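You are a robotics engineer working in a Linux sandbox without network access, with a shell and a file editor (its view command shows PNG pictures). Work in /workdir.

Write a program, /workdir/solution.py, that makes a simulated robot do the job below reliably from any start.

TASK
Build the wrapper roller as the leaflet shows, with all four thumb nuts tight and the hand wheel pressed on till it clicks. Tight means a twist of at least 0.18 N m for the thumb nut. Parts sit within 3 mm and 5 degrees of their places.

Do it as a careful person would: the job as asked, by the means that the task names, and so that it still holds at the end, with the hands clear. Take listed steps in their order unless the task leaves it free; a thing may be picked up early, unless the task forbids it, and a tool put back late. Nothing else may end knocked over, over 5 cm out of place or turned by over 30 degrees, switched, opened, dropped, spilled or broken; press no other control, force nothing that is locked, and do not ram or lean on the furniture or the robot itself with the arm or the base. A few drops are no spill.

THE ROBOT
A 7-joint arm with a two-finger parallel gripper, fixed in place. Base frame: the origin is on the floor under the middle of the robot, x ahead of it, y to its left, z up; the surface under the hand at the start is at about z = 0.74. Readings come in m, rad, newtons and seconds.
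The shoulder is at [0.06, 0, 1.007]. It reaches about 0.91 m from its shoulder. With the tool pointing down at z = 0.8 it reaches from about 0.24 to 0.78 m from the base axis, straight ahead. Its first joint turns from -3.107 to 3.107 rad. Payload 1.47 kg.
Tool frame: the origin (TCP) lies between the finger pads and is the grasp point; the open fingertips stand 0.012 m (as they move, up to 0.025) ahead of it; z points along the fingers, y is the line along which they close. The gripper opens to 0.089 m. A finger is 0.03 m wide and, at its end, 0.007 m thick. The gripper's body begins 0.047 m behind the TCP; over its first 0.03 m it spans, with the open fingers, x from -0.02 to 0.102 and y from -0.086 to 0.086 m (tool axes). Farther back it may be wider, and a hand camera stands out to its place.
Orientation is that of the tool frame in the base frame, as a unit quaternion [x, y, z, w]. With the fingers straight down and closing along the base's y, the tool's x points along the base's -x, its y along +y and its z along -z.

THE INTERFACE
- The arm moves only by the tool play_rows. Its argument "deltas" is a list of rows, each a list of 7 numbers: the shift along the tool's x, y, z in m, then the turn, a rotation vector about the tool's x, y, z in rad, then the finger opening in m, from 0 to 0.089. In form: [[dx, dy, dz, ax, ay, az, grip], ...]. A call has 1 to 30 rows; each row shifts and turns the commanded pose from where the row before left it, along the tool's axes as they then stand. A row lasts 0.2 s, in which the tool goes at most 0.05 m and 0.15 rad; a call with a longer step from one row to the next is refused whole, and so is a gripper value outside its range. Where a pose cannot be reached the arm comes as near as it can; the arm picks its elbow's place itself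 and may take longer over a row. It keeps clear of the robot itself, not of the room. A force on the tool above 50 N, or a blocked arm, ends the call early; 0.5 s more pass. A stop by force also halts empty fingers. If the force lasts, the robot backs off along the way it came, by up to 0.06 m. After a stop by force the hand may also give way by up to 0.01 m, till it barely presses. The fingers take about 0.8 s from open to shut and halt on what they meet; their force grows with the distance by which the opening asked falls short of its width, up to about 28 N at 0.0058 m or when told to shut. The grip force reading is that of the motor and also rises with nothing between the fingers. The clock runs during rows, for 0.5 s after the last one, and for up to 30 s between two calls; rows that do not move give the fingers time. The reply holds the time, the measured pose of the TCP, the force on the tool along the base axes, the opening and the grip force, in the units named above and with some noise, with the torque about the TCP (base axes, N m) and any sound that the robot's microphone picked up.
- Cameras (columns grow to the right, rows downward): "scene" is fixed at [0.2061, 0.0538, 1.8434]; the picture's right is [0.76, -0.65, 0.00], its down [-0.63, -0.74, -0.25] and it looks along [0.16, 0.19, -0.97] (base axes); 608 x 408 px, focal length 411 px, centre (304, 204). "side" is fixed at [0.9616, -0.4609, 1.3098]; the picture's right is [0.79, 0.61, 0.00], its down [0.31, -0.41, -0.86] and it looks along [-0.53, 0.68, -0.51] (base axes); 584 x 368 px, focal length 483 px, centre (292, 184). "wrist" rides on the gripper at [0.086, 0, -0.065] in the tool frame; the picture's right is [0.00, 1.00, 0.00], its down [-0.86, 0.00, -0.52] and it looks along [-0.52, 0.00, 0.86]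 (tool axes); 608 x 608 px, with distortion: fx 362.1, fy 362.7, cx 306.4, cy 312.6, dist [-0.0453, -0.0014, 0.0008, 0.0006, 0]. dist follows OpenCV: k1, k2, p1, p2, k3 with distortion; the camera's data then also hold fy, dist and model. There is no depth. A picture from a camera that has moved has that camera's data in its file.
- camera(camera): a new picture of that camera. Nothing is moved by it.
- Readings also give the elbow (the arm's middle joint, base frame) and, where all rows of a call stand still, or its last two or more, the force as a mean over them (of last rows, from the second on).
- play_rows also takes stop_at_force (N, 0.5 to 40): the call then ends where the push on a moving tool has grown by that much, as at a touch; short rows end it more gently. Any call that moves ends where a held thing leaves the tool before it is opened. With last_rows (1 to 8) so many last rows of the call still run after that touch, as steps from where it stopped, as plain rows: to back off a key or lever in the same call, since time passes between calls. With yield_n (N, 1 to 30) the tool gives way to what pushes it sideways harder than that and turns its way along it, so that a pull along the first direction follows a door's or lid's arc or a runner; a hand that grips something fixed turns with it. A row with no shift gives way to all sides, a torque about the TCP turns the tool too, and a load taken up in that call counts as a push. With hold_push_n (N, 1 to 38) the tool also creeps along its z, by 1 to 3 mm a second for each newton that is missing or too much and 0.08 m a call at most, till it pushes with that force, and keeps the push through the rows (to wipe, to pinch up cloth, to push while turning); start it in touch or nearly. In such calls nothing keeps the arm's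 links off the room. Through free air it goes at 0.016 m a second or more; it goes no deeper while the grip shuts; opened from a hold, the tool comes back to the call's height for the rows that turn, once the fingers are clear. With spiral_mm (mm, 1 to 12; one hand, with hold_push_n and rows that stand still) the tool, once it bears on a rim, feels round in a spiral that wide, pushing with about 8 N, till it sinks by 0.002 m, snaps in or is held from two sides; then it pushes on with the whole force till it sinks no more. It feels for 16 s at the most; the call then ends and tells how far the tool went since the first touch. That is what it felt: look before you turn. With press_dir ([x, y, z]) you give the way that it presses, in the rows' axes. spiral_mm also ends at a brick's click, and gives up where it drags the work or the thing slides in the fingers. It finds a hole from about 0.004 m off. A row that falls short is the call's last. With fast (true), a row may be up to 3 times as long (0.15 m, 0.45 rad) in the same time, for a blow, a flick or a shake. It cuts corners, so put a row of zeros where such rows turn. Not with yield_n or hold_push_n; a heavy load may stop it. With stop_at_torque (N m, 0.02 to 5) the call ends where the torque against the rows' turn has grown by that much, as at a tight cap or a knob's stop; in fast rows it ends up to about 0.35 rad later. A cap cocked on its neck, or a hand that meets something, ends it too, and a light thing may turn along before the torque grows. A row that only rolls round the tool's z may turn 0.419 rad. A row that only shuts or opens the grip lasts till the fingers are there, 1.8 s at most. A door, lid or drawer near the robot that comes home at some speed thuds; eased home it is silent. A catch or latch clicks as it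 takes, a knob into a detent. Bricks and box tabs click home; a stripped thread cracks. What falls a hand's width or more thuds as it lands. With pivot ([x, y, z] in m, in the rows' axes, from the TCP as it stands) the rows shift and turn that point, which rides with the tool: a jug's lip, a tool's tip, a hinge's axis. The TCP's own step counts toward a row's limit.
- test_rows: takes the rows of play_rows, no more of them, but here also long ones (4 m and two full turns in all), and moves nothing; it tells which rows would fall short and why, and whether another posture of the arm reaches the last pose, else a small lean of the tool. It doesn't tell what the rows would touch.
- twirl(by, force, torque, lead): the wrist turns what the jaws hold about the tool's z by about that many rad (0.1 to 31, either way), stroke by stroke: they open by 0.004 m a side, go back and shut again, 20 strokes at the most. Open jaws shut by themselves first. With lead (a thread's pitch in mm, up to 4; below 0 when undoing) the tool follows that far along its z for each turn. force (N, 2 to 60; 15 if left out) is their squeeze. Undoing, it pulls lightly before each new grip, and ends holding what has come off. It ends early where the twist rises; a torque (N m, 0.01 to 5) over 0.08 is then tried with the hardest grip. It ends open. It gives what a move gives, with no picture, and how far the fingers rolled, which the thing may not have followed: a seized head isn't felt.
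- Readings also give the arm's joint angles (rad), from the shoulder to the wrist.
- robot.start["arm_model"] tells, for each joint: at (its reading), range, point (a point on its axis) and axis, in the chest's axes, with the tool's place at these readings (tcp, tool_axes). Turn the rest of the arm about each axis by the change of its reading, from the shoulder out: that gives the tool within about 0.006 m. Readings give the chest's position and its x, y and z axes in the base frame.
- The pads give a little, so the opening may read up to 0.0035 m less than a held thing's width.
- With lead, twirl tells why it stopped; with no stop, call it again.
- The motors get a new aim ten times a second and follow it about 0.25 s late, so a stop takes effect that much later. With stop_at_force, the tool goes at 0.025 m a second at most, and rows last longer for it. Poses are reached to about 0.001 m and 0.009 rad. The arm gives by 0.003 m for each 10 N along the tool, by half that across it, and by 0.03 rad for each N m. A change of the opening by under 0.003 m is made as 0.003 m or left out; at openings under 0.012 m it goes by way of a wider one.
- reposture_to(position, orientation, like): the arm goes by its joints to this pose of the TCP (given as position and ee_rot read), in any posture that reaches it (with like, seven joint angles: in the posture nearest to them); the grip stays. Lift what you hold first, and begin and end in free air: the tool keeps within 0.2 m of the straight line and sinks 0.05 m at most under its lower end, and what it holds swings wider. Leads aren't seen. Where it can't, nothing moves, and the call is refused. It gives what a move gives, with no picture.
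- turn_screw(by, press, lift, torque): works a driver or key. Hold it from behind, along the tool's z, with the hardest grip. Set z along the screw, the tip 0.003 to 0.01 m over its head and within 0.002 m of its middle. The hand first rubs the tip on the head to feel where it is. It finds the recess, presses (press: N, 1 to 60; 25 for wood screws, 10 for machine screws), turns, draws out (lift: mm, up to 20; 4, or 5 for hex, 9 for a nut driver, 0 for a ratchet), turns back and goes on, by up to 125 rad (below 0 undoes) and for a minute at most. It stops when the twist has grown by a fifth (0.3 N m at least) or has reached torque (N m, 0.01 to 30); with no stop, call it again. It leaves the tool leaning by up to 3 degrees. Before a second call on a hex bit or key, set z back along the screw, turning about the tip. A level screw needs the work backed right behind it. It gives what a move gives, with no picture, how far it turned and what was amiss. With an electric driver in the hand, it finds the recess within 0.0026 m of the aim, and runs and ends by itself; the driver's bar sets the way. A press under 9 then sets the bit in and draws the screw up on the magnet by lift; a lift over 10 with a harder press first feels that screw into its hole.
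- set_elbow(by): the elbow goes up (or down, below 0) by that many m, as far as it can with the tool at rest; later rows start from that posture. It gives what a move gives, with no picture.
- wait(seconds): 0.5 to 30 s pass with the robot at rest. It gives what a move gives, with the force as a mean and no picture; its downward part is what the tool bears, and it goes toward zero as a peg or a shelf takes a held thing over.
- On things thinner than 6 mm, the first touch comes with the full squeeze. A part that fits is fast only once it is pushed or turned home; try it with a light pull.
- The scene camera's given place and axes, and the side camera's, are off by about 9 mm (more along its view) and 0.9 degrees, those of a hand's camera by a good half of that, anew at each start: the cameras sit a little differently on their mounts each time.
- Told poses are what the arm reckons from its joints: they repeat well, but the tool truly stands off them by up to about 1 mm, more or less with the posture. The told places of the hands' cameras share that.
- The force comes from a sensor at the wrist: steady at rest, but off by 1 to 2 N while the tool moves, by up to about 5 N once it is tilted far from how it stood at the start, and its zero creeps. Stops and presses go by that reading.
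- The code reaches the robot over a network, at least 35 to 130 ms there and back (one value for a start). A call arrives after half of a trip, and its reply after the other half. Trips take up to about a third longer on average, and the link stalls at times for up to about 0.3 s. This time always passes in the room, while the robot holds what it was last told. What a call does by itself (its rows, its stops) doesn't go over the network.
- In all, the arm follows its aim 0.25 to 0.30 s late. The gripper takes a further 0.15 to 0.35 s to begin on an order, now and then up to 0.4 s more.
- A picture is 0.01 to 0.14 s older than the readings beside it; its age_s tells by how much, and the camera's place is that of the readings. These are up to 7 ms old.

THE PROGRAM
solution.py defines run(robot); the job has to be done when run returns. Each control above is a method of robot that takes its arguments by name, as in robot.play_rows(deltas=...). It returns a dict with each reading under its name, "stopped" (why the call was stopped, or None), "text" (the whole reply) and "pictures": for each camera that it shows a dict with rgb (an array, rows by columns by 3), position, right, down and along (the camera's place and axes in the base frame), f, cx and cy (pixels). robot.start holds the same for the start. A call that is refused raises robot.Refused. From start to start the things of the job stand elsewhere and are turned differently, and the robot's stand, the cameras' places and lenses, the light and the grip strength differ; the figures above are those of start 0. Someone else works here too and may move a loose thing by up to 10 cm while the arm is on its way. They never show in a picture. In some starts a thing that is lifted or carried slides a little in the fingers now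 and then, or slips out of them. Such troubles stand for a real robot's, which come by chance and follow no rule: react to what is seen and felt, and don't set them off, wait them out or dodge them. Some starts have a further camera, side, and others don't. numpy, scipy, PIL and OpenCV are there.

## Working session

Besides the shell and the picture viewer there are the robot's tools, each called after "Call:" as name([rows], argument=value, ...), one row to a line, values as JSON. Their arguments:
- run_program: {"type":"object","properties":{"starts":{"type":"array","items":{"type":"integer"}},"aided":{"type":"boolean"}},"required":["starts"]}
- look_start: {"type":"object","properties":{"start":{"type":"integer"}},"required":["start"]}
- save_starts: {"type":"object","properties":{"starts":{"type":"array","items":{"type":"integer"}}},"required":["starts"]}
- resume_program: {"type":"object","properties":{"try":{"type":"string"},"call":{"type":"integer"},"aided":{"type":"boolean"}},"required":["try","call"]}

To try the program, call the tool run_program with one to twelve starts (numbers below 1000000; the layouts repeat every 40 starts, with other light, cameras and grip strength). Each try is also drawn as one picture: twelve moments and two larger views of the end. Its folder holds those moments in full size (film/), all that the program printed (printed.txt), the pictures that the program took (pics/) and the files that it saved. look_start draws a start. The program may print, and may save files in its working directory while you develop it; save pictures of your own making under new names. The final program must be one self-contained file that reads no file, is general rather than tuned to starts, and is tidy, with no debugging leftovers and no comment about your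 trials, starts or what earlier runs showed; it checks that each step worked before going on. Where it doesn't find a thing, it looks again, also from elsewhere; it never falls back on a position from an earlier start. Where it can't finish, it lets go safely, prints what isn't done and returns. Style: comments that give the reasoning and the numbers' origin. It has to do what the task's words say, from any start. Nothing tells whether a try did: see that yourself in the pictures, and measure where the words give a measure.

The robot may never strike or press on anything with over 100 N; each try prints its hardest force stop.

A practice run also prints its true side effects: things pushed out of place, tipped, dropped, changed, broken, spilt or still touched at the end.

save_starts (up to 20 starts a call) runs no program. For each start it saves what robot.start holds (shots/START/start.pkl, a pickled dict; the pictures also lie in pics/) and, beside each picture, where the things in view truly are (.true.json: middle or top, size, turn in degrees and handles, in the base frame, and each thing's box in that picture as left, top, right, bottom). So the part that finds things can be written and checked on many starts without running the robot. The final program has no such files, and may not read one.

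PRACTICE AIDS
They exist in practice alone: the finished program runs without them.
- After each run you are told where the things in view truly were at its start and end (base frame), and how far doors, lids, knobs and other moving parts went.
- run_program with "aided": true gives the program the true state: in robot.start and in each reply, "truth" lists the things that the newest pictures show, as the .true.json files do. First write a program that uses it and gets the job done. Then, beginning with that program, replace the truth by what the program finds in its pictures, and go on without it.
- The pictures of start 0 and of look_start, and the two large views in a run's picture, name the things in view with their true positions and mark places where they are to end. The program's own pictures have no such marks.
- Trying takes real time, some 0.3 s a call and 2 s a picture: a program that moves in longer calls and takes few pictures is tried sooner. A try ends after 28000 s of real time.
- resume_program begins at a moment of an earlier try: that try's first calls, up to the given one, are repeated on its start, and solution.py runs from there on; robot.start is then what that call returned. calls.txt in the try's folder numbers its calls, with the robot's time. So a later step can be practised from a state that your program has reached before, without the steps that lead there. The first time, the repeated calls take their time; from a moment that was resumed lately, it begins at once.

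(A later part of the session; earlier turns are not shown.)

```bash
cd /workdir && cat src/50_job.py; ls -la src
```

```text
# --------------------------------------------------------------------------
# Building
# --------------------------------------------------------------------------

TWIST = 0.26            # N m that a nut is twirled to; 0.18 are asked
TIGHT = 0.21            # N m that it must then be seen to bear: 0.18 and the sensor's noise


class Job(Scout):
    def __init__(self, robot):
        super().__init__(robot)
        self.placed = None      # the plan whose part was let go at the present seat

    def choose(self, kind, seat):
        """Best a part goes straight to its seat; else it is set down where
        it is handier; else a neighbour is cleared out of the way."""
        planner, things = self.planner, sorted(self.loose([kind]), key=lambda t: t.relays)
        fresh = [t for t in things if t.relays < 6]
        plans = itertools.chain(
            (planner.direct(t, self.frame, seat, 1.5 if t.relays else 5) for t in things),
            (planner.relay(t, 5) for t in fresh),
            (planner.direct(t, self.frame, seat, 1.5) for t in things),
            (planner.relay(t, 1.5) for t in fresh),
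            (planner.rescue(t) for t in fresh),
            (planner.relay(t, 1.5, near) for near in (things[0].skin(), self.frame.skin())
             for t in self.loose() if t.kind is not kind and t.relays < 2 and cKDTree(near).query(t.middle())[0] < 90))
        plan = next(filter(None, plans), None)
        if not plan:
            raise Unfinished(f'no {kind.name} can be taken')
        return plan

    def take(self, plan):
        """Looks at the part once more from 90 mm off, grips it and lifts it."""
        arm, thing = self.arm, plan.thing
        self.set_fingers(plan.hold.width + plan.gape)
        expected = thing.middle()
        view = self.look(within_reach(plan.grasp() @ pose(z=-90)))
        support = self.sight.best_fit(thing, [view], [thing.pose], ON_TABLE)
        if support < 0.35 or norm(thing.middle() - expected) > 6:
            self.lose(thing)
            raise Setback(f'the {thing.kind.name} was not at its place')
        try:
            arm.move(plan.grasp() @ pose(z=-35), stop_at_force=8)
            arm.settle(plan.grasp() @ pose(z=-35))
            self.grip(plan)
        except Setback:
            self.planner.failures.append(plan.grasp())
            self.lose(thing)
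            raise
        arm.move(shifted(arm.aim, plan.way_out), step=10)

    def grip(self, plan):
        self.arm.move(plan.grasp(), step=10, stop_at_force=6)
        self.arm.fingers(0)
        if not plan.hold.least < self.arm.opening < plan.hold.width + 4:
            raise Setback(f'the fingers missed the {plan.thing.kind.name}')
        self.held, self.arm.load = plan, self.arm.opening

    def lower(self, goal, along, force, beyond=3):
        """Moves on till the touch; returns how far the tool stands short of the goal."""
        self.arm.feel(shifted(goal, beyond * along), step=5, stop_at_force=force)
        return (goal[:3, 3] - self.arm.pose[:3, 3]) @ along

    def release(self, gape):
        width, self.arm.load, self.held = self.arm.load, 0, None
        self.arm.fingers(width + gape)

    def set_down(self, plan):
        self.held, thing = plan, plan.thing
        self.see_load(self.look(within_reach(shifted(plan.release(), 30 * UP))))
        self.lower(plan.release(), -UP, 4)
        self.release(GAPE)
        thing.pose, thing.stand, thing.unsure = plan.goal, None, True
        thing.relays += 1
        self.arm.move(self.arm.aim @ pose(z=-35), step=15)

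    def put_away(self):
        plan = self.held
        self.set_down(self.planner.put_away(plan.thing, Hold(inv(plan.in_hand), plan.hold.point, plan.hold.width, 0)))

    def insert(self, plan):
        """Lines the part up over its seat, by two looks at it and the frame together."""
        arm, kind = self.arm, plan.thing.kind
        entry, boxes = self.frame.pose[:3, :3] @ kind.entry, hand_boxes(plan.hold.width + 1)
        plan.tries += 1
        self.go(within_reach(shifted(plan.release(), entry + 25 * UP)))
        for _ in range(2):
            view = self.look()
            self.see_frame([view])
            if self.see_load(view) < 0.33 or not self.planner.built(plan.thing).merit(
                    [shifted(plan.release(), plan.early * UP), shifted(plan.release(), entry)], boxes, 2):
                raise Setback(f'the {kind.name} has slid too far in the fingers')
            arm.move(shifted(plan.release(), entry), step=10, stop_at_force=6)
        arm.settle(shifted(plan.release(), entry))
        self.push_home(plan)

    def push_home(self, plan):
        """Where the part catches on a rim, a spiral finds the way in."""
        arm, kind = self.arm, plan.thing.kind
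        along = -self.frame.pose[:3, :3] @ kind.entry / norm(kind.entry)
        goal, arm.heard = shifted(plan.release(), plan.early * UP), ''
        for force in (12, 16, 20) if kind is WHEEL else (8, 8, 10):
            short = self.lower(goal, along, force, force / 2 if kind is WHEEL else 0 if plan.early else 3)
            if short >= kind.slack and 'snap' not in arm.heard:
                arm.spiral(along)
                short = (goal - arm.pose)[:3, 3] @ along
            if 'snap' in arm.heard if kind is WHEEL else short < kind.slack:
                break
        else:
            # What does not come out again under a light pull is let go and looked at.
            if arm.feel(shifted(arm.aim, (short + plan.early - norm(kind.entry)) * along), step=3, stop_at_force=8):
                raise Setback(f'the {kind.name} did not go home')
        # Less room is left beside the feed table than beside the others.
        self.release(3.5 if kind is FEED else 6)
        self.place(plan)
        arm.move(shifted(arm.aim, (40 if kind is WHEEL else kind.entry[2] + 12) * UP), step=15)

    def place(self, plan):
        self.placed, plan.thing.seat, plan.thing.pose = plan, plan.goal, self.frame.pose @ plan.goal

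    def push_again(self, plan):
        """Grips a part that stands proud of its seat, high enough to bring it all the way home."""
        plan.in_hand = plan.as_taken = inv(shifted(plan.grasp(), plan.early * UP)) @ plan.thing.pose
        plan.early = 0
        self.set_fingers(plan.hold.width + 6)
        self.go(shifted(plan.grasp(), 45 * UP))
        self.grip(plan)
        self.placed = plan.thing.seat = None
        self.push_home(plan)

    def over_stud(self, nut, tips, heading):
        return downward(apply(self.frame.pose, [*nut.seat[:2, 3], tips + tip_length(26)]), heading)

    def tighten(self, nut):
        """Twirls the nut down, two turns at a time. The fingertips stay 2 mm over
        the yoke's block, which leaves them 4 mm of the nut at the end. A twirl also
        stalls where a finger meets something, so the twist is measured once more. If the pads
        slip in that, two further stalls at the full twist, each higher up, are proof enough."""
        arm, tips, heading, stalls = self.arm, 139.8, azimuth_of(nut.middle()) + np.pi, 0
        self.set_fingers(38)
        self.go(self.over_stud(nut, 160, heading))
        for _ in range(9):
            arm.move(*arc(polar(arm.aim), polar(self.over_stud(nut, tips, heading))), step=10)
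            arm.settle(self.over_stud(nut, tips, heading))
            stop = arm.twirl(4 * np.pi, TWIST)
            arm.fingers(max(arm.grip, 38))
            arm.unwind()
            if 'nothing' in stop:
                tips -= 1.5
            elif stop:
                stalls += 'torque' in stop
                nut.seat[2, 3], nut.tight = NUT_DOWN, stalls > 2 or self.is_tight(nut)
                if nut.tight:
                    return arm.move(shifted(arm.aim, 35 * UP), step=15)
                tips += 0.7
        raise Setback('a thumb nut did not come tight')

    def is_tight(self, nut):
        """Measures the twist with a deep grip, for which there is room beside the
        yoke's block as long as the fingers close within 13 degrees of the rollers' axis."""
        arm = self.arm
        heading = min(yaw_of(self.frame.pose) + np.radians([103, 283]),
                      key=lambda h: abs(polar(self.over_stud(nut, 142, h))[5] + 0.2))
        arm.fingers(38)
        arm.move(*arc(polar(arm.aim), polar(self.over_stud(nut, 142, heading))))
        arm.settle(self.over_stud(nut, 142, heading))
        arm.move(self.over_stud(nut, 133.5, heading), step=5, stop_at_force=5)
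        zero = arm.reply['ft_torque'][2]
        arm.fingers(0)
        for _ in range(10):
            arm.move(arm.aim @ spin([0, 0, 0.045]))
            arm.rest()
            tight = arm.reply['ft_torque'][2] - zero > TIGHT
            if tight:
                break
        arm.fingers(38)
        arm.move(shifted(arm.aim, 9 * UP), step=5)
        return tight

    def draw_frame_in(self):
        """Hooks the fingertips behind the plate and slides the frame within reach."""
        arm, frame = self.arm, self.frame
        hook, pull = self.planner.pull(frame)
        swept = np.vstack([frame.skin() + share * pull for share in (0, 0.5, 1)])
        for thing in self.loose():
            plan = patch(swept).depth(thing.skin()).max() > -10 and self.planner.relay(thing, 1.5, swept)
            if plan and thing.relays < 2:
                self.take(plan)
                return self.set_down(plan)
        self.set_fingers(HOOK_OPENING)
        self.see_frame([self.look(within_reach(shifted(hook, 90 * UP)))])
        hook, pull = self.planner.pull(frame)
        arm.move(shifted(hook, 25 * UP), stop_at_force=8)
        arm.settle(shifted(hook, 25 * UP))
        arm.move(hook, step=5, stop_at_force=5)
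        # The stretched arm gives by 10 mm and rides up on the plate, so strokes are short.
        way, stroke = pull / norm(pull), min(norm(pull), 16)
        arm.feel(shifted(hook, (17 + 1.3 * stroke) * way), step=3, stop_at_force=35)
        frame.pose = shifted(frame.pose, stroke * way)
        arm.move(shifted(arm.aim, -18 * way + 6 * UP), step=5)
        arm.move(shifted(arm.aim, 90 * UP), step=15)
        self.see_frame([self.look()])

    def back_off(self):
        """After a setback: notes a loss, and gets the hand into free air."""
        arm, plan = self.arm, self.held
        if plan and not arm.load:
            self.held, thing = None, plan.follow(arm.pose)
            if plan.frame and norm((arm.pose - plan.release())[:2, 3]) < 10:
                self.place(plan)
            else:
                self.lose(thing)
        elif not plan:
            arm.fingers(max(arm.grip, arm.opening + 6))
        if arm.pose[2, 3] < TABLE + 200:
            arm.feel(within_reach(shifted(arm.aim, 40 * UP)), step=10)

    def advance(self, kind, seat):
        """Does what a step needs next, as things stand; True once it is seen to be done."""
        if self.held:
            if self.held.frame and self.held.tries < 2:
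                self.insert(self.held)
            else:
                self.planner.failures.append(self.held.release())
                self.put_away()
        elif self.placed:
            thing = self.placed.thing
            offset = self.inspect(thing)
            if offset is None:
                self.placed = None
                self.lose(thing)
            elif kind is NUT and not (thing.tight and offset < IN_PLACE):
                self.tighten(thing)
            elif offset >= IN_PLACE:
                self.push_again(self.placed)
            else:
                self.placed = None
                return True
        elif self.lost_at is not None or not self.loose([kind]):
            self.search(kind)
        elif any(t.unsure for t in self.loose([kind])):
            self.examine(next(t for t in self.loose([kind]) if t.unsure))
        elif reach_to_nuts(self.frame.pose) < SPARE_REACH and self.planner.pull(self.frame):
            self.draw_frame_in()
        else:
            plan = self.choose(kind, seat)
            self.take(plan)
            if not plan.frame:
                self.set_down(plan)
        return False

    def build_in(self, kind, seat):
        troubled = False
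        for _ in range(40):
            try:
                if troubled:
                    troubled = False
                    self.back_off()
                if self.advance(kind, seat):
                    return
            except (Setback, self.robot.Refused) as setback:
                print(f'Setback: {setback}')
                troubled = True
        raise Unfinished(f'the {kind.name} could not be built in')

    def withdraw(self):
        """Sets down what the hand still holds, and takes the hand clear."""
        with contextlib.suppress(Setback, Unfinished, self.robot.Refused):
            if self.held and self.arm.load:
                self.put_away()
        self.arm.load = 0
        self.arm.feel(within_reach(shifted(self.arm.aim, 60 * UP)))


def run(robot):
    job, undone = Job(robot), list(STEPS)
    try:
        job.survey()
        while undone:
            job.build_in(*undone[0])
            undone.pop(0)
        print('The wrapper roller is built.')
    except Exception as reason:     # whatever it is, the hand has to be taken clear
        print(f"Stopped: {reason}. Not done: {', '.join(kind.name for kind, _ in undone)}.")
    job.withdraw()
total 160
drwxr-xr-x 2 agent agent  4096 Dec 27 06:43 .
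drwxr-xr-x 9 agent agent  4096 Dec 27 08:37 ..
-rw-r--r-- 1 agent agent  1978 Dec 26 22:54 10_geom.py
-rw-r--r-- 1 agent agent  8177 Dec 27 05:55 20_shapes.py
-rw-r--r-- 1 agent agent 13705 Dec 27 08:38 25_kinds.py
-rw-r--r-- 1 agent agent 21586 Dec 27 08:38 30_vision.py
-rw-r--r-- 1 agent agent  8721 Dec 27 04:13 40_arm.py
-rw-r--r-- 1 agent agent 16898 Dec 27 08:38 45_plan.py
-rw-r--r-- 1 agent agent 14400 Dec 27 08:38 48_scout.py
-rw-r--r-- 1 agent agent 13324 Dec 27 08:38 50_job.py
-rw-r--r-- 1 agent agent  3419 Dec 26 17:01 x_arm0.py
-rw-r--r-- 1 agent agent  2207 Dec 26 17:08 x_common.py
-rw-r--r-- 1 agent agent  2325 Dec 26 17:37 x_data.py
-rw-r--r-- 1 agent agent  1814 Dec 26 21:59 x_drop.py
-rw-r--r-- 1 agent agent   801 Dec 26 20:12 x_exp.py
-rw-r--r-- 1 agent agent  5071 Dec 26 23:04 x_log.py
-rw-r--r-- 1 agent agent   622 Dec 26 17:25 x_mech.py
-rw-r--r-- 1 agent agent  2080 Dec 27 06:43 x_tight.py
```

```bash
cd /workdir && cat src/40_arm.py src/45_plan.py
```

```text
# --------------------------------------------------------------------------
# The arm
# --------------------------------------------------------------------------

# Link sizes, as they follow from the joints' places in the arm's model.
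SHOULDER = np.array([60.0, 0.0, 1007.0])
UPPER_ARM, FOREARM = 297.7, 351.2
FOREARM_CRANK = 0.223               # the forearm's own axis against its chord
WRIST_BACK, WRIST_ASIDE = 247.0, 76.0   # the sixth joint, seen from the TCP
ROLL_LIMIT = 2.9                    # the last joint ends at 3.05 rad


def azimuth_of(point):
    return np.arctan2(point[1], point[0] - SHOULDER[0])


def polar(T):
    """A tool pose as azimuth, radius, height, lean (2) and roll. Straight
    lines in these swing round the robot and never cross the wrist's stop."""
    azimuth = azimuth_of(T[:3, 3])
    local = pose(yaw=-azimuth) @ T
    axis = np.cross(-UP, local[:3, 2])
    lean = axis / max(norm(axis), 1e-9) * np.arccos(np.clip(-local[2, 2], -1, 1))
    return np.array([azimuth, norm(T[:2, 3] - SHOULDER[:2]), T[2, 3], *lean[:2], yaw_of(spin(-lean) @ local)])


def from_polar(p):
    azimuth, radius, z, lean_x, lean_y, roll = p
    turned = spin([lean_x, lean_y, 0]) @ downward([0, 0, 0], roll + np.pi)
    return pose(*SHOULDER[:2], 0, azimuth) @ shifted(turned, [radius, 0, z])


def posture(T):
    """The sixth joint's place, seen from the shoulder, and the forearm's direction, with the elbow up."""
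    z = T[:3, 2]
    d = T[:3, 3] - WRIST_BACK * z - SHOULDER
    across = d - (d @ z) * z
    wrist = d - WRIST_ASIDE * across / norm(across)
    span = norm(wrist)
    bend = np.arccos(min(1.0, (span ** 2 + FOREARM ** 2 - UPPER_ARM ** 2) / (2 * span * FOREARM)))
    pitch = np.arcsin(wrist[2] / span) - bend - FOREARM_CRANK
    return wrist, np.r_[np.cos(pitch) * wrist[:2] / norm(wrist[:2]), np.sin(pitch)]


def arm_boxes(T):
    """Cubes round the wrist and the forearm, in the tool's axes."""
    wrist, forearm = posture(T)
    middles = apply(inv(T), SHOULDER + wrist - np.outer([0, 90, 180], forearm))
    return np.repeat(middles, 2, 1) + [-48, 48] * 3


def spare_reach(T):
    """How many mm the elbow could still stretch; negative where the pose is
    out of reach, folds the wrist too far or lies beyond the wrist's roll."""
    wrist, forearm = posture(T)
    roll = np.arctan2(forearm @ T[:3, 1], forearm @ T[:3, 0])
    plain_roll = polar(T)[5]
    if max(abs(roll), abs(plain_roll)) > ROLL_LIMIT or abs(roll - plain_roll) > 1.2:
        return -1e3
    if forearm @ T[:3, 2] > 0.97 or norm(wrist[:2]) < 175:
        return -1e3
    return UPPER_ARM + FOREARM - norm(wrist)


def within_reach(T):
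    """The pose, leant outward about the TCP as far as its reach needs."""
    p = polar(T)
    for _ in range(25):
        if not -500 < spare_reach(from_polar(p)) < 8:
            break
        p[4] -= 0.02
    return from_polar(p)


def arc(a, b):
    """Row-sized steps from one polar pose to another, all within reach."""
    d = b - a
    length = norm([d[0] * max(a[1], b[1]), d[1], d[2]])
    n = int(np.ceil(max(length / 38, (abs(d[0] + d[5]) + norm(d[3:5])) / 0.13)))
    return [within_reach(from_polar(a + d * (i + 1) / n)) for i in range(n)]


def swing(start, goal, height, radius=1e3):
    """The way between two poses at a height, drawn in to `radius` meanwhile."""
    a, b = polar(start), polar(goal)
    a[2], b[2] = max(a[2], height), max(b[2], height)
    drawn_in = [np.r_[p[0], min(p[1], radius), p[2:]] for p in (a, b)]
    corners = [a] + drawn_in + [b]
    return [within_reach(from_polar(a))] + [T for p, q in zip(corners, corners[1:]) for T in arc(p, q)]


class Setback(Exception):
    """A step did not work; the program looks again and tries anew."""


class Unfinished(Exception):
    """The job cannot be carried on."""


class Arm:
    """Moves the tool by rows. Rows add up on the commanded pose, so that is
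    kept here (`aim`) beside the measured one (`pose`)."""

    def __init__(self, robot):
        self.robot = robot
        self.heard = ''
        self.load = 0.0         # the width of what the fingers hold
        self.read(robot.start)
        self.aim, self.grip = self.pose, WIDEST

    def read(self, reply):
        self.reply = reply
        self.pose = rigid(Rotation.from_quat(reply['ee_rot']).as_matrix(), 1e3 * np.array(reply['position']))
        self.opening = 1e3 * reply['opening']
        self.heard += ''.join(line for line in reply['text'].splitlines() if line.startswith('heard'))
        if self.load and (self.opening < self.load / 2 or 'left the tool' in str(reply['stopped'])):
            self.load, self.aim = 0.0, self.pose
            raise Setback('a part slipped out of the fingers')

    def play(self, rows, **options):
        """True if the rows ran to their end."""
        self.read(self.robot.play_rows(deltas=np.array(rows, float).tolist(), **options))
        ended = not self.reply['stopped']
        if not ended or 'hold_push_n' in options or norm(self.pose[:3, 3] - self.aim[:3, 3]) > 8:
            self.aim = self.pose
        return ended

    def feel(self, *goals, step=40.0, **options):
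        """Straight lines through the goals; False if something stops the tool.
        Rows stay under the 50 mm and 0.15 rad that are allowed."""
        rows, aims, last = [], [], self.aim
        for goal in goals:
            n = int(max(norm(goal[:3, 3] - last[:3, 3]) / step, norm(rotvec(inv(last) @ goal)) / 0.14)) + 1
            for T in [between(last, goal, (i + 1) / n) for i in range(n)]:
                d = inv(last) @ T
                rows.append([*d[:3, 3] / 1e3, *rotvec(d), self.grip / 1e3])
                aims.append(T)
                last = T
        for i in range(0, len(rows), 30):
            self.aim = aims[i:i + 30][-1]
            if not self.play(rows[i:i + 30], **options):
                return False
        return True

    def move(self, *goals, **options):
        if not self.feel(*goals, **options):
            raise Setback(f"a move was stopped: {self.reply['stopped']}")

    def rest(self):
        """After a move the arm creeps on by a mm or so."""
        self.read(self.robot.wait(seconds=0.5))

    def settle(self, goal):
        """Brings the measured pose onto the goal, which a plain move misses by up to 1 mm."""
        for _ in range(4):
            self.rest()
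            self.aim, error = self.pose, inv(self.pose) @ goal
            if norm(error[:3, 3]) < 0.35 and norm(rotvec(error)) < 0.005:
                return
            self.move(goal, stop_at_force=8)
        self.aim = self.pose
        if norm(error[:3, 3]) > 4 or norm(rotvec(error)) > 0.06:
            raise Setback('the arm falls short of a pose')

    def unwind(self):
        """Near half a turn, only the last joint's reading tells which way round the wrist is wound."""
        self.move(self.aim @ spin([0, 0, -0.4 * self.reply['joint angles'][6]]))

    def travel(self, way, goal):
        """Up to the way's start, along it and down to the goal."""
        way = arc(polar(self.aim), polar(way[0])) + way[1:]
        for i in range(0, len(way), 18):
            self.move(*way[i:i + 18])
            self.raise_elbow()
        # A few mrad of error in `aim` grow to mm over a swing; take most of that back.
        self.aim = between(self.aim, self.pose, 0.7)
        self.move(*arc(polar(self.aim), polar(goal))[:-1], goal)

    def raise_elbow(self):
        """Rows let the elbow wander sideways, which eats into the wrist's roll."""
        q = [float(angle) for angle in self.reply['joint angles']]
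        if abs(q[2]) > 0.25:
            q[0], q[2], q[4], q[6] = float(polar(self.aim)[0]), 0.0, 0.0, float(-polar(self.aim)[5])
            with contextlib.suppress(self.robot.Refused):
                self.read(self.robot.reposture_to(
                    position=(self.aim[:3, 3] / 1e3).tolist(), like=q,
                    orientation=Rotation.from_matrix(self.aim[:3, :3]).as_quat().tolist()))

    def fingers(self, opening):
        if min(opening, WIDEST) != self.grip:
            self.grip = min(opening, WIDEST)
            self.play([[0, 0, 0, 0, 0, 0, self.grip / 1e3]])

    def spiral(self, direction):
        """Feels round for the hole while pressing along a direction of the room."""
        self.play([[0, 0, 0, 0, 0, 0, self.grip / 1e3]] * 3, hold_push_n=10, spiral_mm=3,
                  press_dir=(direction @ self.pose[:3, :3]).tolist())

    def twirl(self, angle, torque):
        """Screws down by an angle; returns why it ended early, if it did."""
        self.read(self.robot.twirl(by=angle, torque=torque))
        self.aim, self.grip = self.pose, self.opening
        return self.reply['stopped'] or ''


# --------------------------------------------------------------------------
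# Planning: which hold, which way, which view
# --------------------------------------------------------------------------

AMPLE = 12.0            # more room than this brings nothing
SPARE_REACH = 6.0       # nearer to full stretch the arm gets sluggish
GAPE = 12.0             # the fingers open this much wider than what they take
LEAST_DIP = 0.46        # the tool points at least 27 degrees under the level
HOOK_OPENING = 50.0     # the fingers, as they go down behind the frame's plate
NO_POINTS = np.zeros((0, 3))


class Obstacles:
    """Points that the hand keeps away from. Near the things that it works
    on (`close`), whose place is known best, 6 mm less will do. `failures` are
    poses of the tool at which something went wrong."""

    def __init__(self, things, strangers, failures, close):
        self.failures = failures
        skins = [t.skin() for t in things] + [strangers]
        slack = [6.0 if t in close else -4.0 if t.kind is LEAFLET else 0.0 for t in things] + [3.0]
        order = np.argsort(np.vstack(skins)[:, 2])
        self.points, self.slack = np.vstack(skins)[order], np.repeat(slack, [len(X) for X in skins])[order]
        self.xyz = np.ascontiguousarray(self.points.T, np.float32)

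    def room(self, tool, boxes):
        """The least gap between the hand's boxes and anything else, 25 mm at most."""
        if tool[2, 2] > -0.9:
            boxes = np.vstack([boxes, arm_boxes(tool)])
        lowest = floor_gap(tool, boxes)
        first = np.searchsorted(self.xyz[2], np.float32(lowest - 25))
        P, slack = np.float32(tool[:3, :3].T) @ self.xyz[:, first:], self.slack[first:]
        low, high = (np.float32(boxes[:, k::2] + tool[:3, 3] @ tool[:3, :3]).T[..., None] for k in (0, 1))
        near = np.flatnonzero(((P > low.min(1) - 25) & (P < high.max(1) + 25)).all(0))
        gaps = functools.reduce(np.maximum, (abs(p[near] - (a + b) / 2) - (b - a) / 2 for p, a, b in zip(P, low, high)))
        return (gaps.min(0) + slack[near]).min(initial=min(25, 3 * (lowest - TABLE)))

    def doubt(self, tool):
        """A cost for each failure within 8 mm and 12 degrees."""
        return 8 * sum((abs(tool - T) < [0.2, 0.2, 0.2, 8]).all() for T in self.failures)

    def merit(self, tools, boxes, need):
        """The room at the tightest of some poses; None if it or the reach falls short."""
        least = AMPLE
        if tools[0][2, 2] > -LEAST_DIP or any(spare_reach(tool) < SPARE_REACH for tool in tools):
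            return None
        for tool in tools:
            least = min(least, self.room(tool, boxes))
            if least < need:
                return None
        return least


def best_turn(kind, T, hold, way, gape, obstacles, need):
    """The merit of the best among a part's like poses, and the tool's pose for it."""
    found, tools = None, [T @ turn @ hold.tool for turn in kind.alike]
    # Other things being equal, the fingers close level and the wrist is in the middle of its roll.
    tools = [(12 * abs(tool[2, 1]) + 0.3 * abs(polar(tool)[5]) + obstacles.doubt(tool), tool)
             for tool in tools if tool[2, 2] < -LEAST_DIP]
    for cost, tool in sorted(tools, key=lambda o: o[0]):
        if found and found[0] >= AMPLE - cost:
            break
        merit = obstacles.merit(way(tool), hand_boxes(hold.width + gape), need)
        found = best([found, merit and (merit - cost, tool)])
    return found


def pick_way(tool):
    return [tool, shifted(tool, 25 * UP), tool @ pose(z=-35), tool @ pose(z=-70)]


def clear_of_table(T, ways):
    """Of the holds of a part at a pose over z = 0, the best for each direction of the tool."""
    found = {}
    for hold in ways:
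        tool = T @ hold.tool
        if tool[2, 2] < -LEAST_DIP and floor_gap(tool, hand_boxes(hold.width)) > 2:
            found.setdefault((hold.tool[:3, :3].round(2) + 0.0).tobytes() + bytes([int(hold.width)]), hold)
    return list(found.values())


def holds_of(thing):
    if thing.upright():
        return thing.kind.holds
    T, axes = shifted(thing.pose, -TABLE * UP), np.vstack([np.eye(3), -np.eye(3)])
    return [h for h in pinches(thing.shape, T[2, :3], axes) if floor_gap(T @ h.tool, hand_boxes(h.width)) > 2]


def turnings(thing, ways):
    """Ways to bring a part nearer to its handiest stance, best first: the hold, the
    pose in which it is let go and the stance that it then takes. The hand leans one
    way to take it and the other way to put it; the last 14 degrees it may fall."""
    shape, up, home = thing.shape, thing.pose[2, :3], thing.kind.stances[0][2, :3]
    options = []
    for stance in thing.kind.stances:
        goal = stance[2, :3]
        if goal @ home > up @ home - 0.2:
            rest, short, shorter = (lying(shape, goal + share * up) for share in (0, 0.25, 0.4))
            falls_home = goal @ up < 0.5 and apply(shorter, shape.centre)[2] > apply(short, shape.centre)[2]
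            for extra, T in enumerate([rest, short][:1 + falls_home]):
                options += [(hold.cost + extra + 8 * (T @ hold.tool)[2, 2] - 30 * goal @ home, hold, T, stance)
                            for hold in clear_of_table(T, ways)]
    return [o[1:] for o in sorted(options, key=lambda o: o[0])]


def onward_holds(kind, stance):
    """Some holds with which the work would go on from a stance."""
    thing, home = Thing(kind, pose(z=TABLE) @ stance), kind.stances[0][2, :3]
    if stance is kind.stances[0]:
        return clear_of_table(stance, holds_of(thing))[:1]
    return [hold for hold, _, goal in turnings(thing, holds_of(thing)) if (goal - stance)[2, :3] @ home > 0.2][:4]


def reach_to_nuts(F):
    """The reach to spare at the farthest nut of a frame at this pose. Other parts
    can be put in with a leaning tool, but the nuts are twirled by an upright one."""
    places = [apply(F @ seat, [0, 0, 35]) for kind, seat in STEPS if kind is NUT]
    return min(spare_reach(downward(place, azimuth_of(place) + np.pi)) for place in places)


def lowered(way, first, last, clear):
    """A level way, let down as far as it stays clear, but with one hump at most:
    what slips out of a high hand bounces far. It leads from height `first` to `last`."""
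    needs, floor = [first], min(first, last) + 15
    for A, B in zip(way, way[1:]):
        drop, tools = 0, [between(A, B, share) for share in (0, 0.5, 1)]
        while A[2, 3] - drop - 10 > floor and all(clear(shifted(T, -(drop + 10) * UP)) for T in tools):
            drop += 10
        needs.append(A[2, 3] - drop)
    needs = np.maximum(needs, needs[1:] + [last])
    heights = np.minimum(np.maximum.accumulate(needs), np.maximum.accumulate(needs[::-1])[::-1])
    corners = [polar(shifted(T, (z - T[2, 3]) * UP)) for T, z in zip(way, heights)]
    return [from_polar(corners[0])] + [T for p, q in zip(corners, corners[1:]) for T in arc(p, q)]


class Plan:
    """Take the thing with the tool at `grasp`, and bring it to `goal`: a pose
    in the frame's axes, or on the table for a stop on the way."""

    def __init__(self, thing, hold, grasp, release, frame=None):
        self.thing, self.hold, self.frame = thing, hold, frame
        self.early, self.tries = thing.kind.early, 0
        self.gape, self.way_out = GAPE, 25 * UP
        self.in_hand = self.as_taken = inv(grasp) @ thing.pose
        self.goal = (inv(frame.pose) if frame else pose()) @ release @ self.in_hand

    def grasp(self):
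        return self.thing.pose @ inv(self.in_hand)

    def release(self):
        return (self.frame.pose if self.frame else pose()) @ self.goal @ inv(self.in_hand)

    def follow(self, tool):
        self.thing.pose = tool @ self.in_hand
        return self.thing


class Planner:
    def __init__(self, sight):
        self.sight = sight
        self.strangers, self.failures = NO_POINTS, []
        self.patch = None           # where the parts were laid out: surely table

    def obstacles(self, but=None, close=()):
        return Obstacles([t for t in self.sight.things if t is not but], self.strangers, self.failures, close)

    def built(self, thing):
        return self.obstacles(thing, [t for t in self.sight.things if t.seat is not None])

    def direct(self, thing, frame, seat, need):
        """The best plan that brings the thing to its seat in one go."""
        kind, chosen = thing.kind, None
        if not thing.upright() and thing.pose[2, :3] @ kind.stances[0][2, :3] < 0.97:
            return None
        around, built = self.obstacles(close=[thing, thing.stand]), self.built(thing)
        way_in = np.outer(steps(kind.early / norm(kind.entry), 1, 0.3), frame.pose[:3, :3] @ kind.entry)
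        ways = holds_of(thing)
        for hold in ways if thing.upright() else clear_of_table(kind.stances[0], ways):
            if chosen and chosen[0] >= 2 * AMPLE - hold.cost:
                break
            put = best_turn(kind, frame.pose @ seat, hold, lambda T: [shifted(T, d) for d in way_in], 1, built, 4.5)
            take = put and best_turn(kind, thing.pose, hold, pick_way, GAPE, around, need)
            if take:
                chosen = best([chosen, (take[0] + put[0] - hold.cost, Plan(thing, hold, take[1], put[1], frame))])
        return chosen and chosen[1]

    def spots(self, thing, avoid):
        """Free places on the table within easy reach, the near and roomy ones first."""
        X = np.stack(np.meshgrid(steps(-300, 800, 15), steps(-700, 700, 15), [TABLE]), -1).reshape(-1, 3)
        radius = norm(X[:, :2] - SHOULDER[:2], axis=1)
        X = X[(self.patch.depth(X) > thing.shape.radius) & (radius > 360) & (radius < 660)]
        points = np.vstack([self.obstacles(thing).points, avoid])
        gaps = cKDTree(points[:, :2]).query(X[:, :2])[0] - thing.shape.radius
        order = np.argsort(norm(X - thing.middle(), axis=1) / 30 - gaps.clip(None, 60))
        return X[order[gaps[order] > 0]][:80:5]

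    def put_down(self, thing, hold, grasp, rest, stance, onward, spots):
        """A plan that lets the thing go at one of the spots, turned so that it can be taken again."""
        around, boxes = self.obstacles(thing), hand_boxes(hold.width + GAPE)
        for spot in spots:
            places = [pose(*spot, yaw) @ pose(*-apply(rest, thing.shape.middle)[:2]) for yaw in steps(0, 6, 0.3)]
            found = None
            for place in sorted(places, key=lambda P: abs(polar(P @ rest @ hold.tool)[5])):
                release = place @ rest @ hold.tool
                if around.merit(pick_way(release), boxes, 5):
                    again = best(best_turn(thing.kind, place @ stance, h, pick_way, GAPE, around, 5) for h in onward)
                    found = best([found, (again and again[0] if onward else 0, release)])
                if found and found[0] > AMPLE - 1:
                    break
            if found:
                return Plan(thing, hold, grasp, found[1])
        return None

    def relay(self, thing, need, avoid=NO_POINTS):
        """A plan that sets the thing down where and how it is easier to take."""
        around, spots, onward = self.obstacles(close=[thing, thing.stand]), self.spots(thing, avoid), {}
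        for hold, rest, stance in turnings(thing, holds_of(thing)):
            take = best_turn(thing.kind, thing.pose, hold, pick_way, GAPE, around, need)
            if take:
                if id(stance) not in onward:
                    onward[id(stance)] = onward_holds(thing.kind, stance)
                plan = self.put_down(thing, hold, take[1], rest, stance, onward[id(stance)], spots)
                if plan:
                    return plan
        return None

    def rescue(self, thing, gape=7):
        """For a part in a tight corner. The fingers open only a little and come from whichever side has
        most room, so that it may turn as they shut. It comes out upward, along the tool or level.
        The hand's boxes have corners that the hand lacks, so 4 mm of overlap are still tried."""
        around, others, chosen = self.obstacles(close=[thing, thing.stand]), self.obstacles(thing), (-12, None)
        near = apply(inv(thing.pose), others.points[norm(others.points - thing.middle(), axis=1) < 250])
        directions = np.c_[circle(0, 0, 1, 24), np.zeros(24)] @ thing.pose[:3, :3]
        foot = apply(thing.pose, thing.shape.corners)[:, 2].min()
        for hold in pinches(thing.shape, thing.pose[2, :3], directions, 10, 7):
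            tool, boxes = thing.pose @ hold.tool, hand_boxes(round(hold.width) + gape)
            cost = (hold.cost + around.doubt(tool)) / 3
            need = max(-4, chosen[0] + cost + 0.3)
            if need > 4 or floor_gap(tool, hand_boxes(hold.width)) < foot + 2:
                continue
            way_in = [tool @ pose(z=-d) for d in (0, 20, 40, 65, 90)]
            going_in = around.merit(way_in + [shifted(way_in[-1], 50 * UP)], boxes, need)
            for out in (25 * UP, -45 * tool[:3, 2], tool[:3, 2] * [-60, -60, -5]) if going_in else ():
                way_out = [share * out for share in (0.3, 0.6, 1)] + [out + z * UP for z in (25, 50)]
                going_out = others.merit([shifted(tool, d) for d in way_out], boxes, need)
                if going_out and not any(thing.shape.holds(near - d @ thing.pose[:3, :3], 1).any() for d in way_out):
                    chosen = best([chosen, (min(going_in, going_out, 4) - cost, (hold, out))])
        if not chosen[1]:
            return None
        plan = self.put_away(thing, chosen[1][0])
        plan.gape, plan.way_out, plan.hold.least = gape, chosen[1][1], 2
        return plan

    def put_away(self, thing, hold):
        """A plan that gets a part out of the hand, however it sits there."""
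        spots = self.spots(thing, NO_POINTS)
        plans = (self.put_down(thing, hold, thing.pose @ hold.tool, rest, stance, onward, spots)
                 for _, rest, stance in turnings(thing, [hold]) + [(hold, lying(thing.shape, thing.pose[2, :3]), None)]
                 for onward in ([] if stance is None else onward_holds(thing.kind, stance), []))
        plan = next(filter(None, plans), None)
        if not plan:
            raise Unfinished(f'there is no place for the {thing.kind.name}')
        return plan

    def pull(self, frame):
        """The tool's pose with its fingertips 13 mm behind the frame's plate, and the
        least pull that brings all nuts within reach; None if there is no such way."""
        side = np.sign((frame.pose[:3, 3] - SHOULDER) @ frame.pose[:3, 1])
        inward, around = -side * frame.pose[:3, 1], self.obstacles(close=[frame])
        distance = next((d for d in range(2, 140, 2) if reach_to_nuts(shifted(frame.pose, d * inward)) > 10), None)
        leans = np.radians(sorted(steps(5, 40, 2.5), key=lambda lean: abs(lean - 21))) if distance else []
        # The plate's middle is at x = -10; the hand has most room between the towers at x = 0.
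        for need, x, lean in itertools.product((5, 1), (-5, 0), leans):
            behind = apply(frame.pose, [x, side * ((side * PLATE.corners[:, 1]).max() + 13), 2.5])
            tool = downward(behind, np.arctan2(inward[1], inward[0]), -lean) @ pose(15, 0, -tip_length(HOOK_OPENING))
            if around.merit([tool, shifted(tool, 25 * UP)], hand_boxes(HOOK_OPENING), need):
                return tool, distance * inward
        return None

    def route(self, start, goal, opening, load=None):
        """The lowest swing that keeps the hand and its load clear of everything."""
        around, boxes = self.obstacles(load), hand_boxes(round(opening))
        if load:
            corners = apply(inv(start) @ load.pose, load.shape.corners)
            boxes = np.vstack([boxes, np.c_[corners.min(0), corners.max(0)].ravel()])
        lowest, options = max(start[2, 3], goal[2, 3]), []
        for height, radius in itertools.product(steps(lowest, max(lowest, 1150), 20), (1e3, 560)):
            way = swing(start, goal, height, radius)
            room = min(around.room(between(A, B, share), boxes)
                       for A, B in zip(way, way[1:] + way[-1:]) for share in (0, 0.5))
            if room > 18:
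                return lowered(way, start[2, 3], goal[2, 3], lambda T: around.room(T, boxes) > 22) if load else way
            options.append((room - height / 50, way))
        return best(options)[1]

    def eyes(self, target, distance, tilts, headings):
        """Poses within reach and clear of everything from which the camera looks at a point."""
        around, mount = self.obstacles(), self.sight.mount
        for heading, tilt in itertools.product(np.radians(headings), np.radians(tilts)):
            tool = downward([0, 0, 0], azimuth_of(target) + heading, tilt)
            tool = shifted(tool, target - apply(tool @ mount, [0, 0, distance]))
            if spare_reach(tool) > 10 and around.room(tool, SWEEP) > 12:
                yield tool
```

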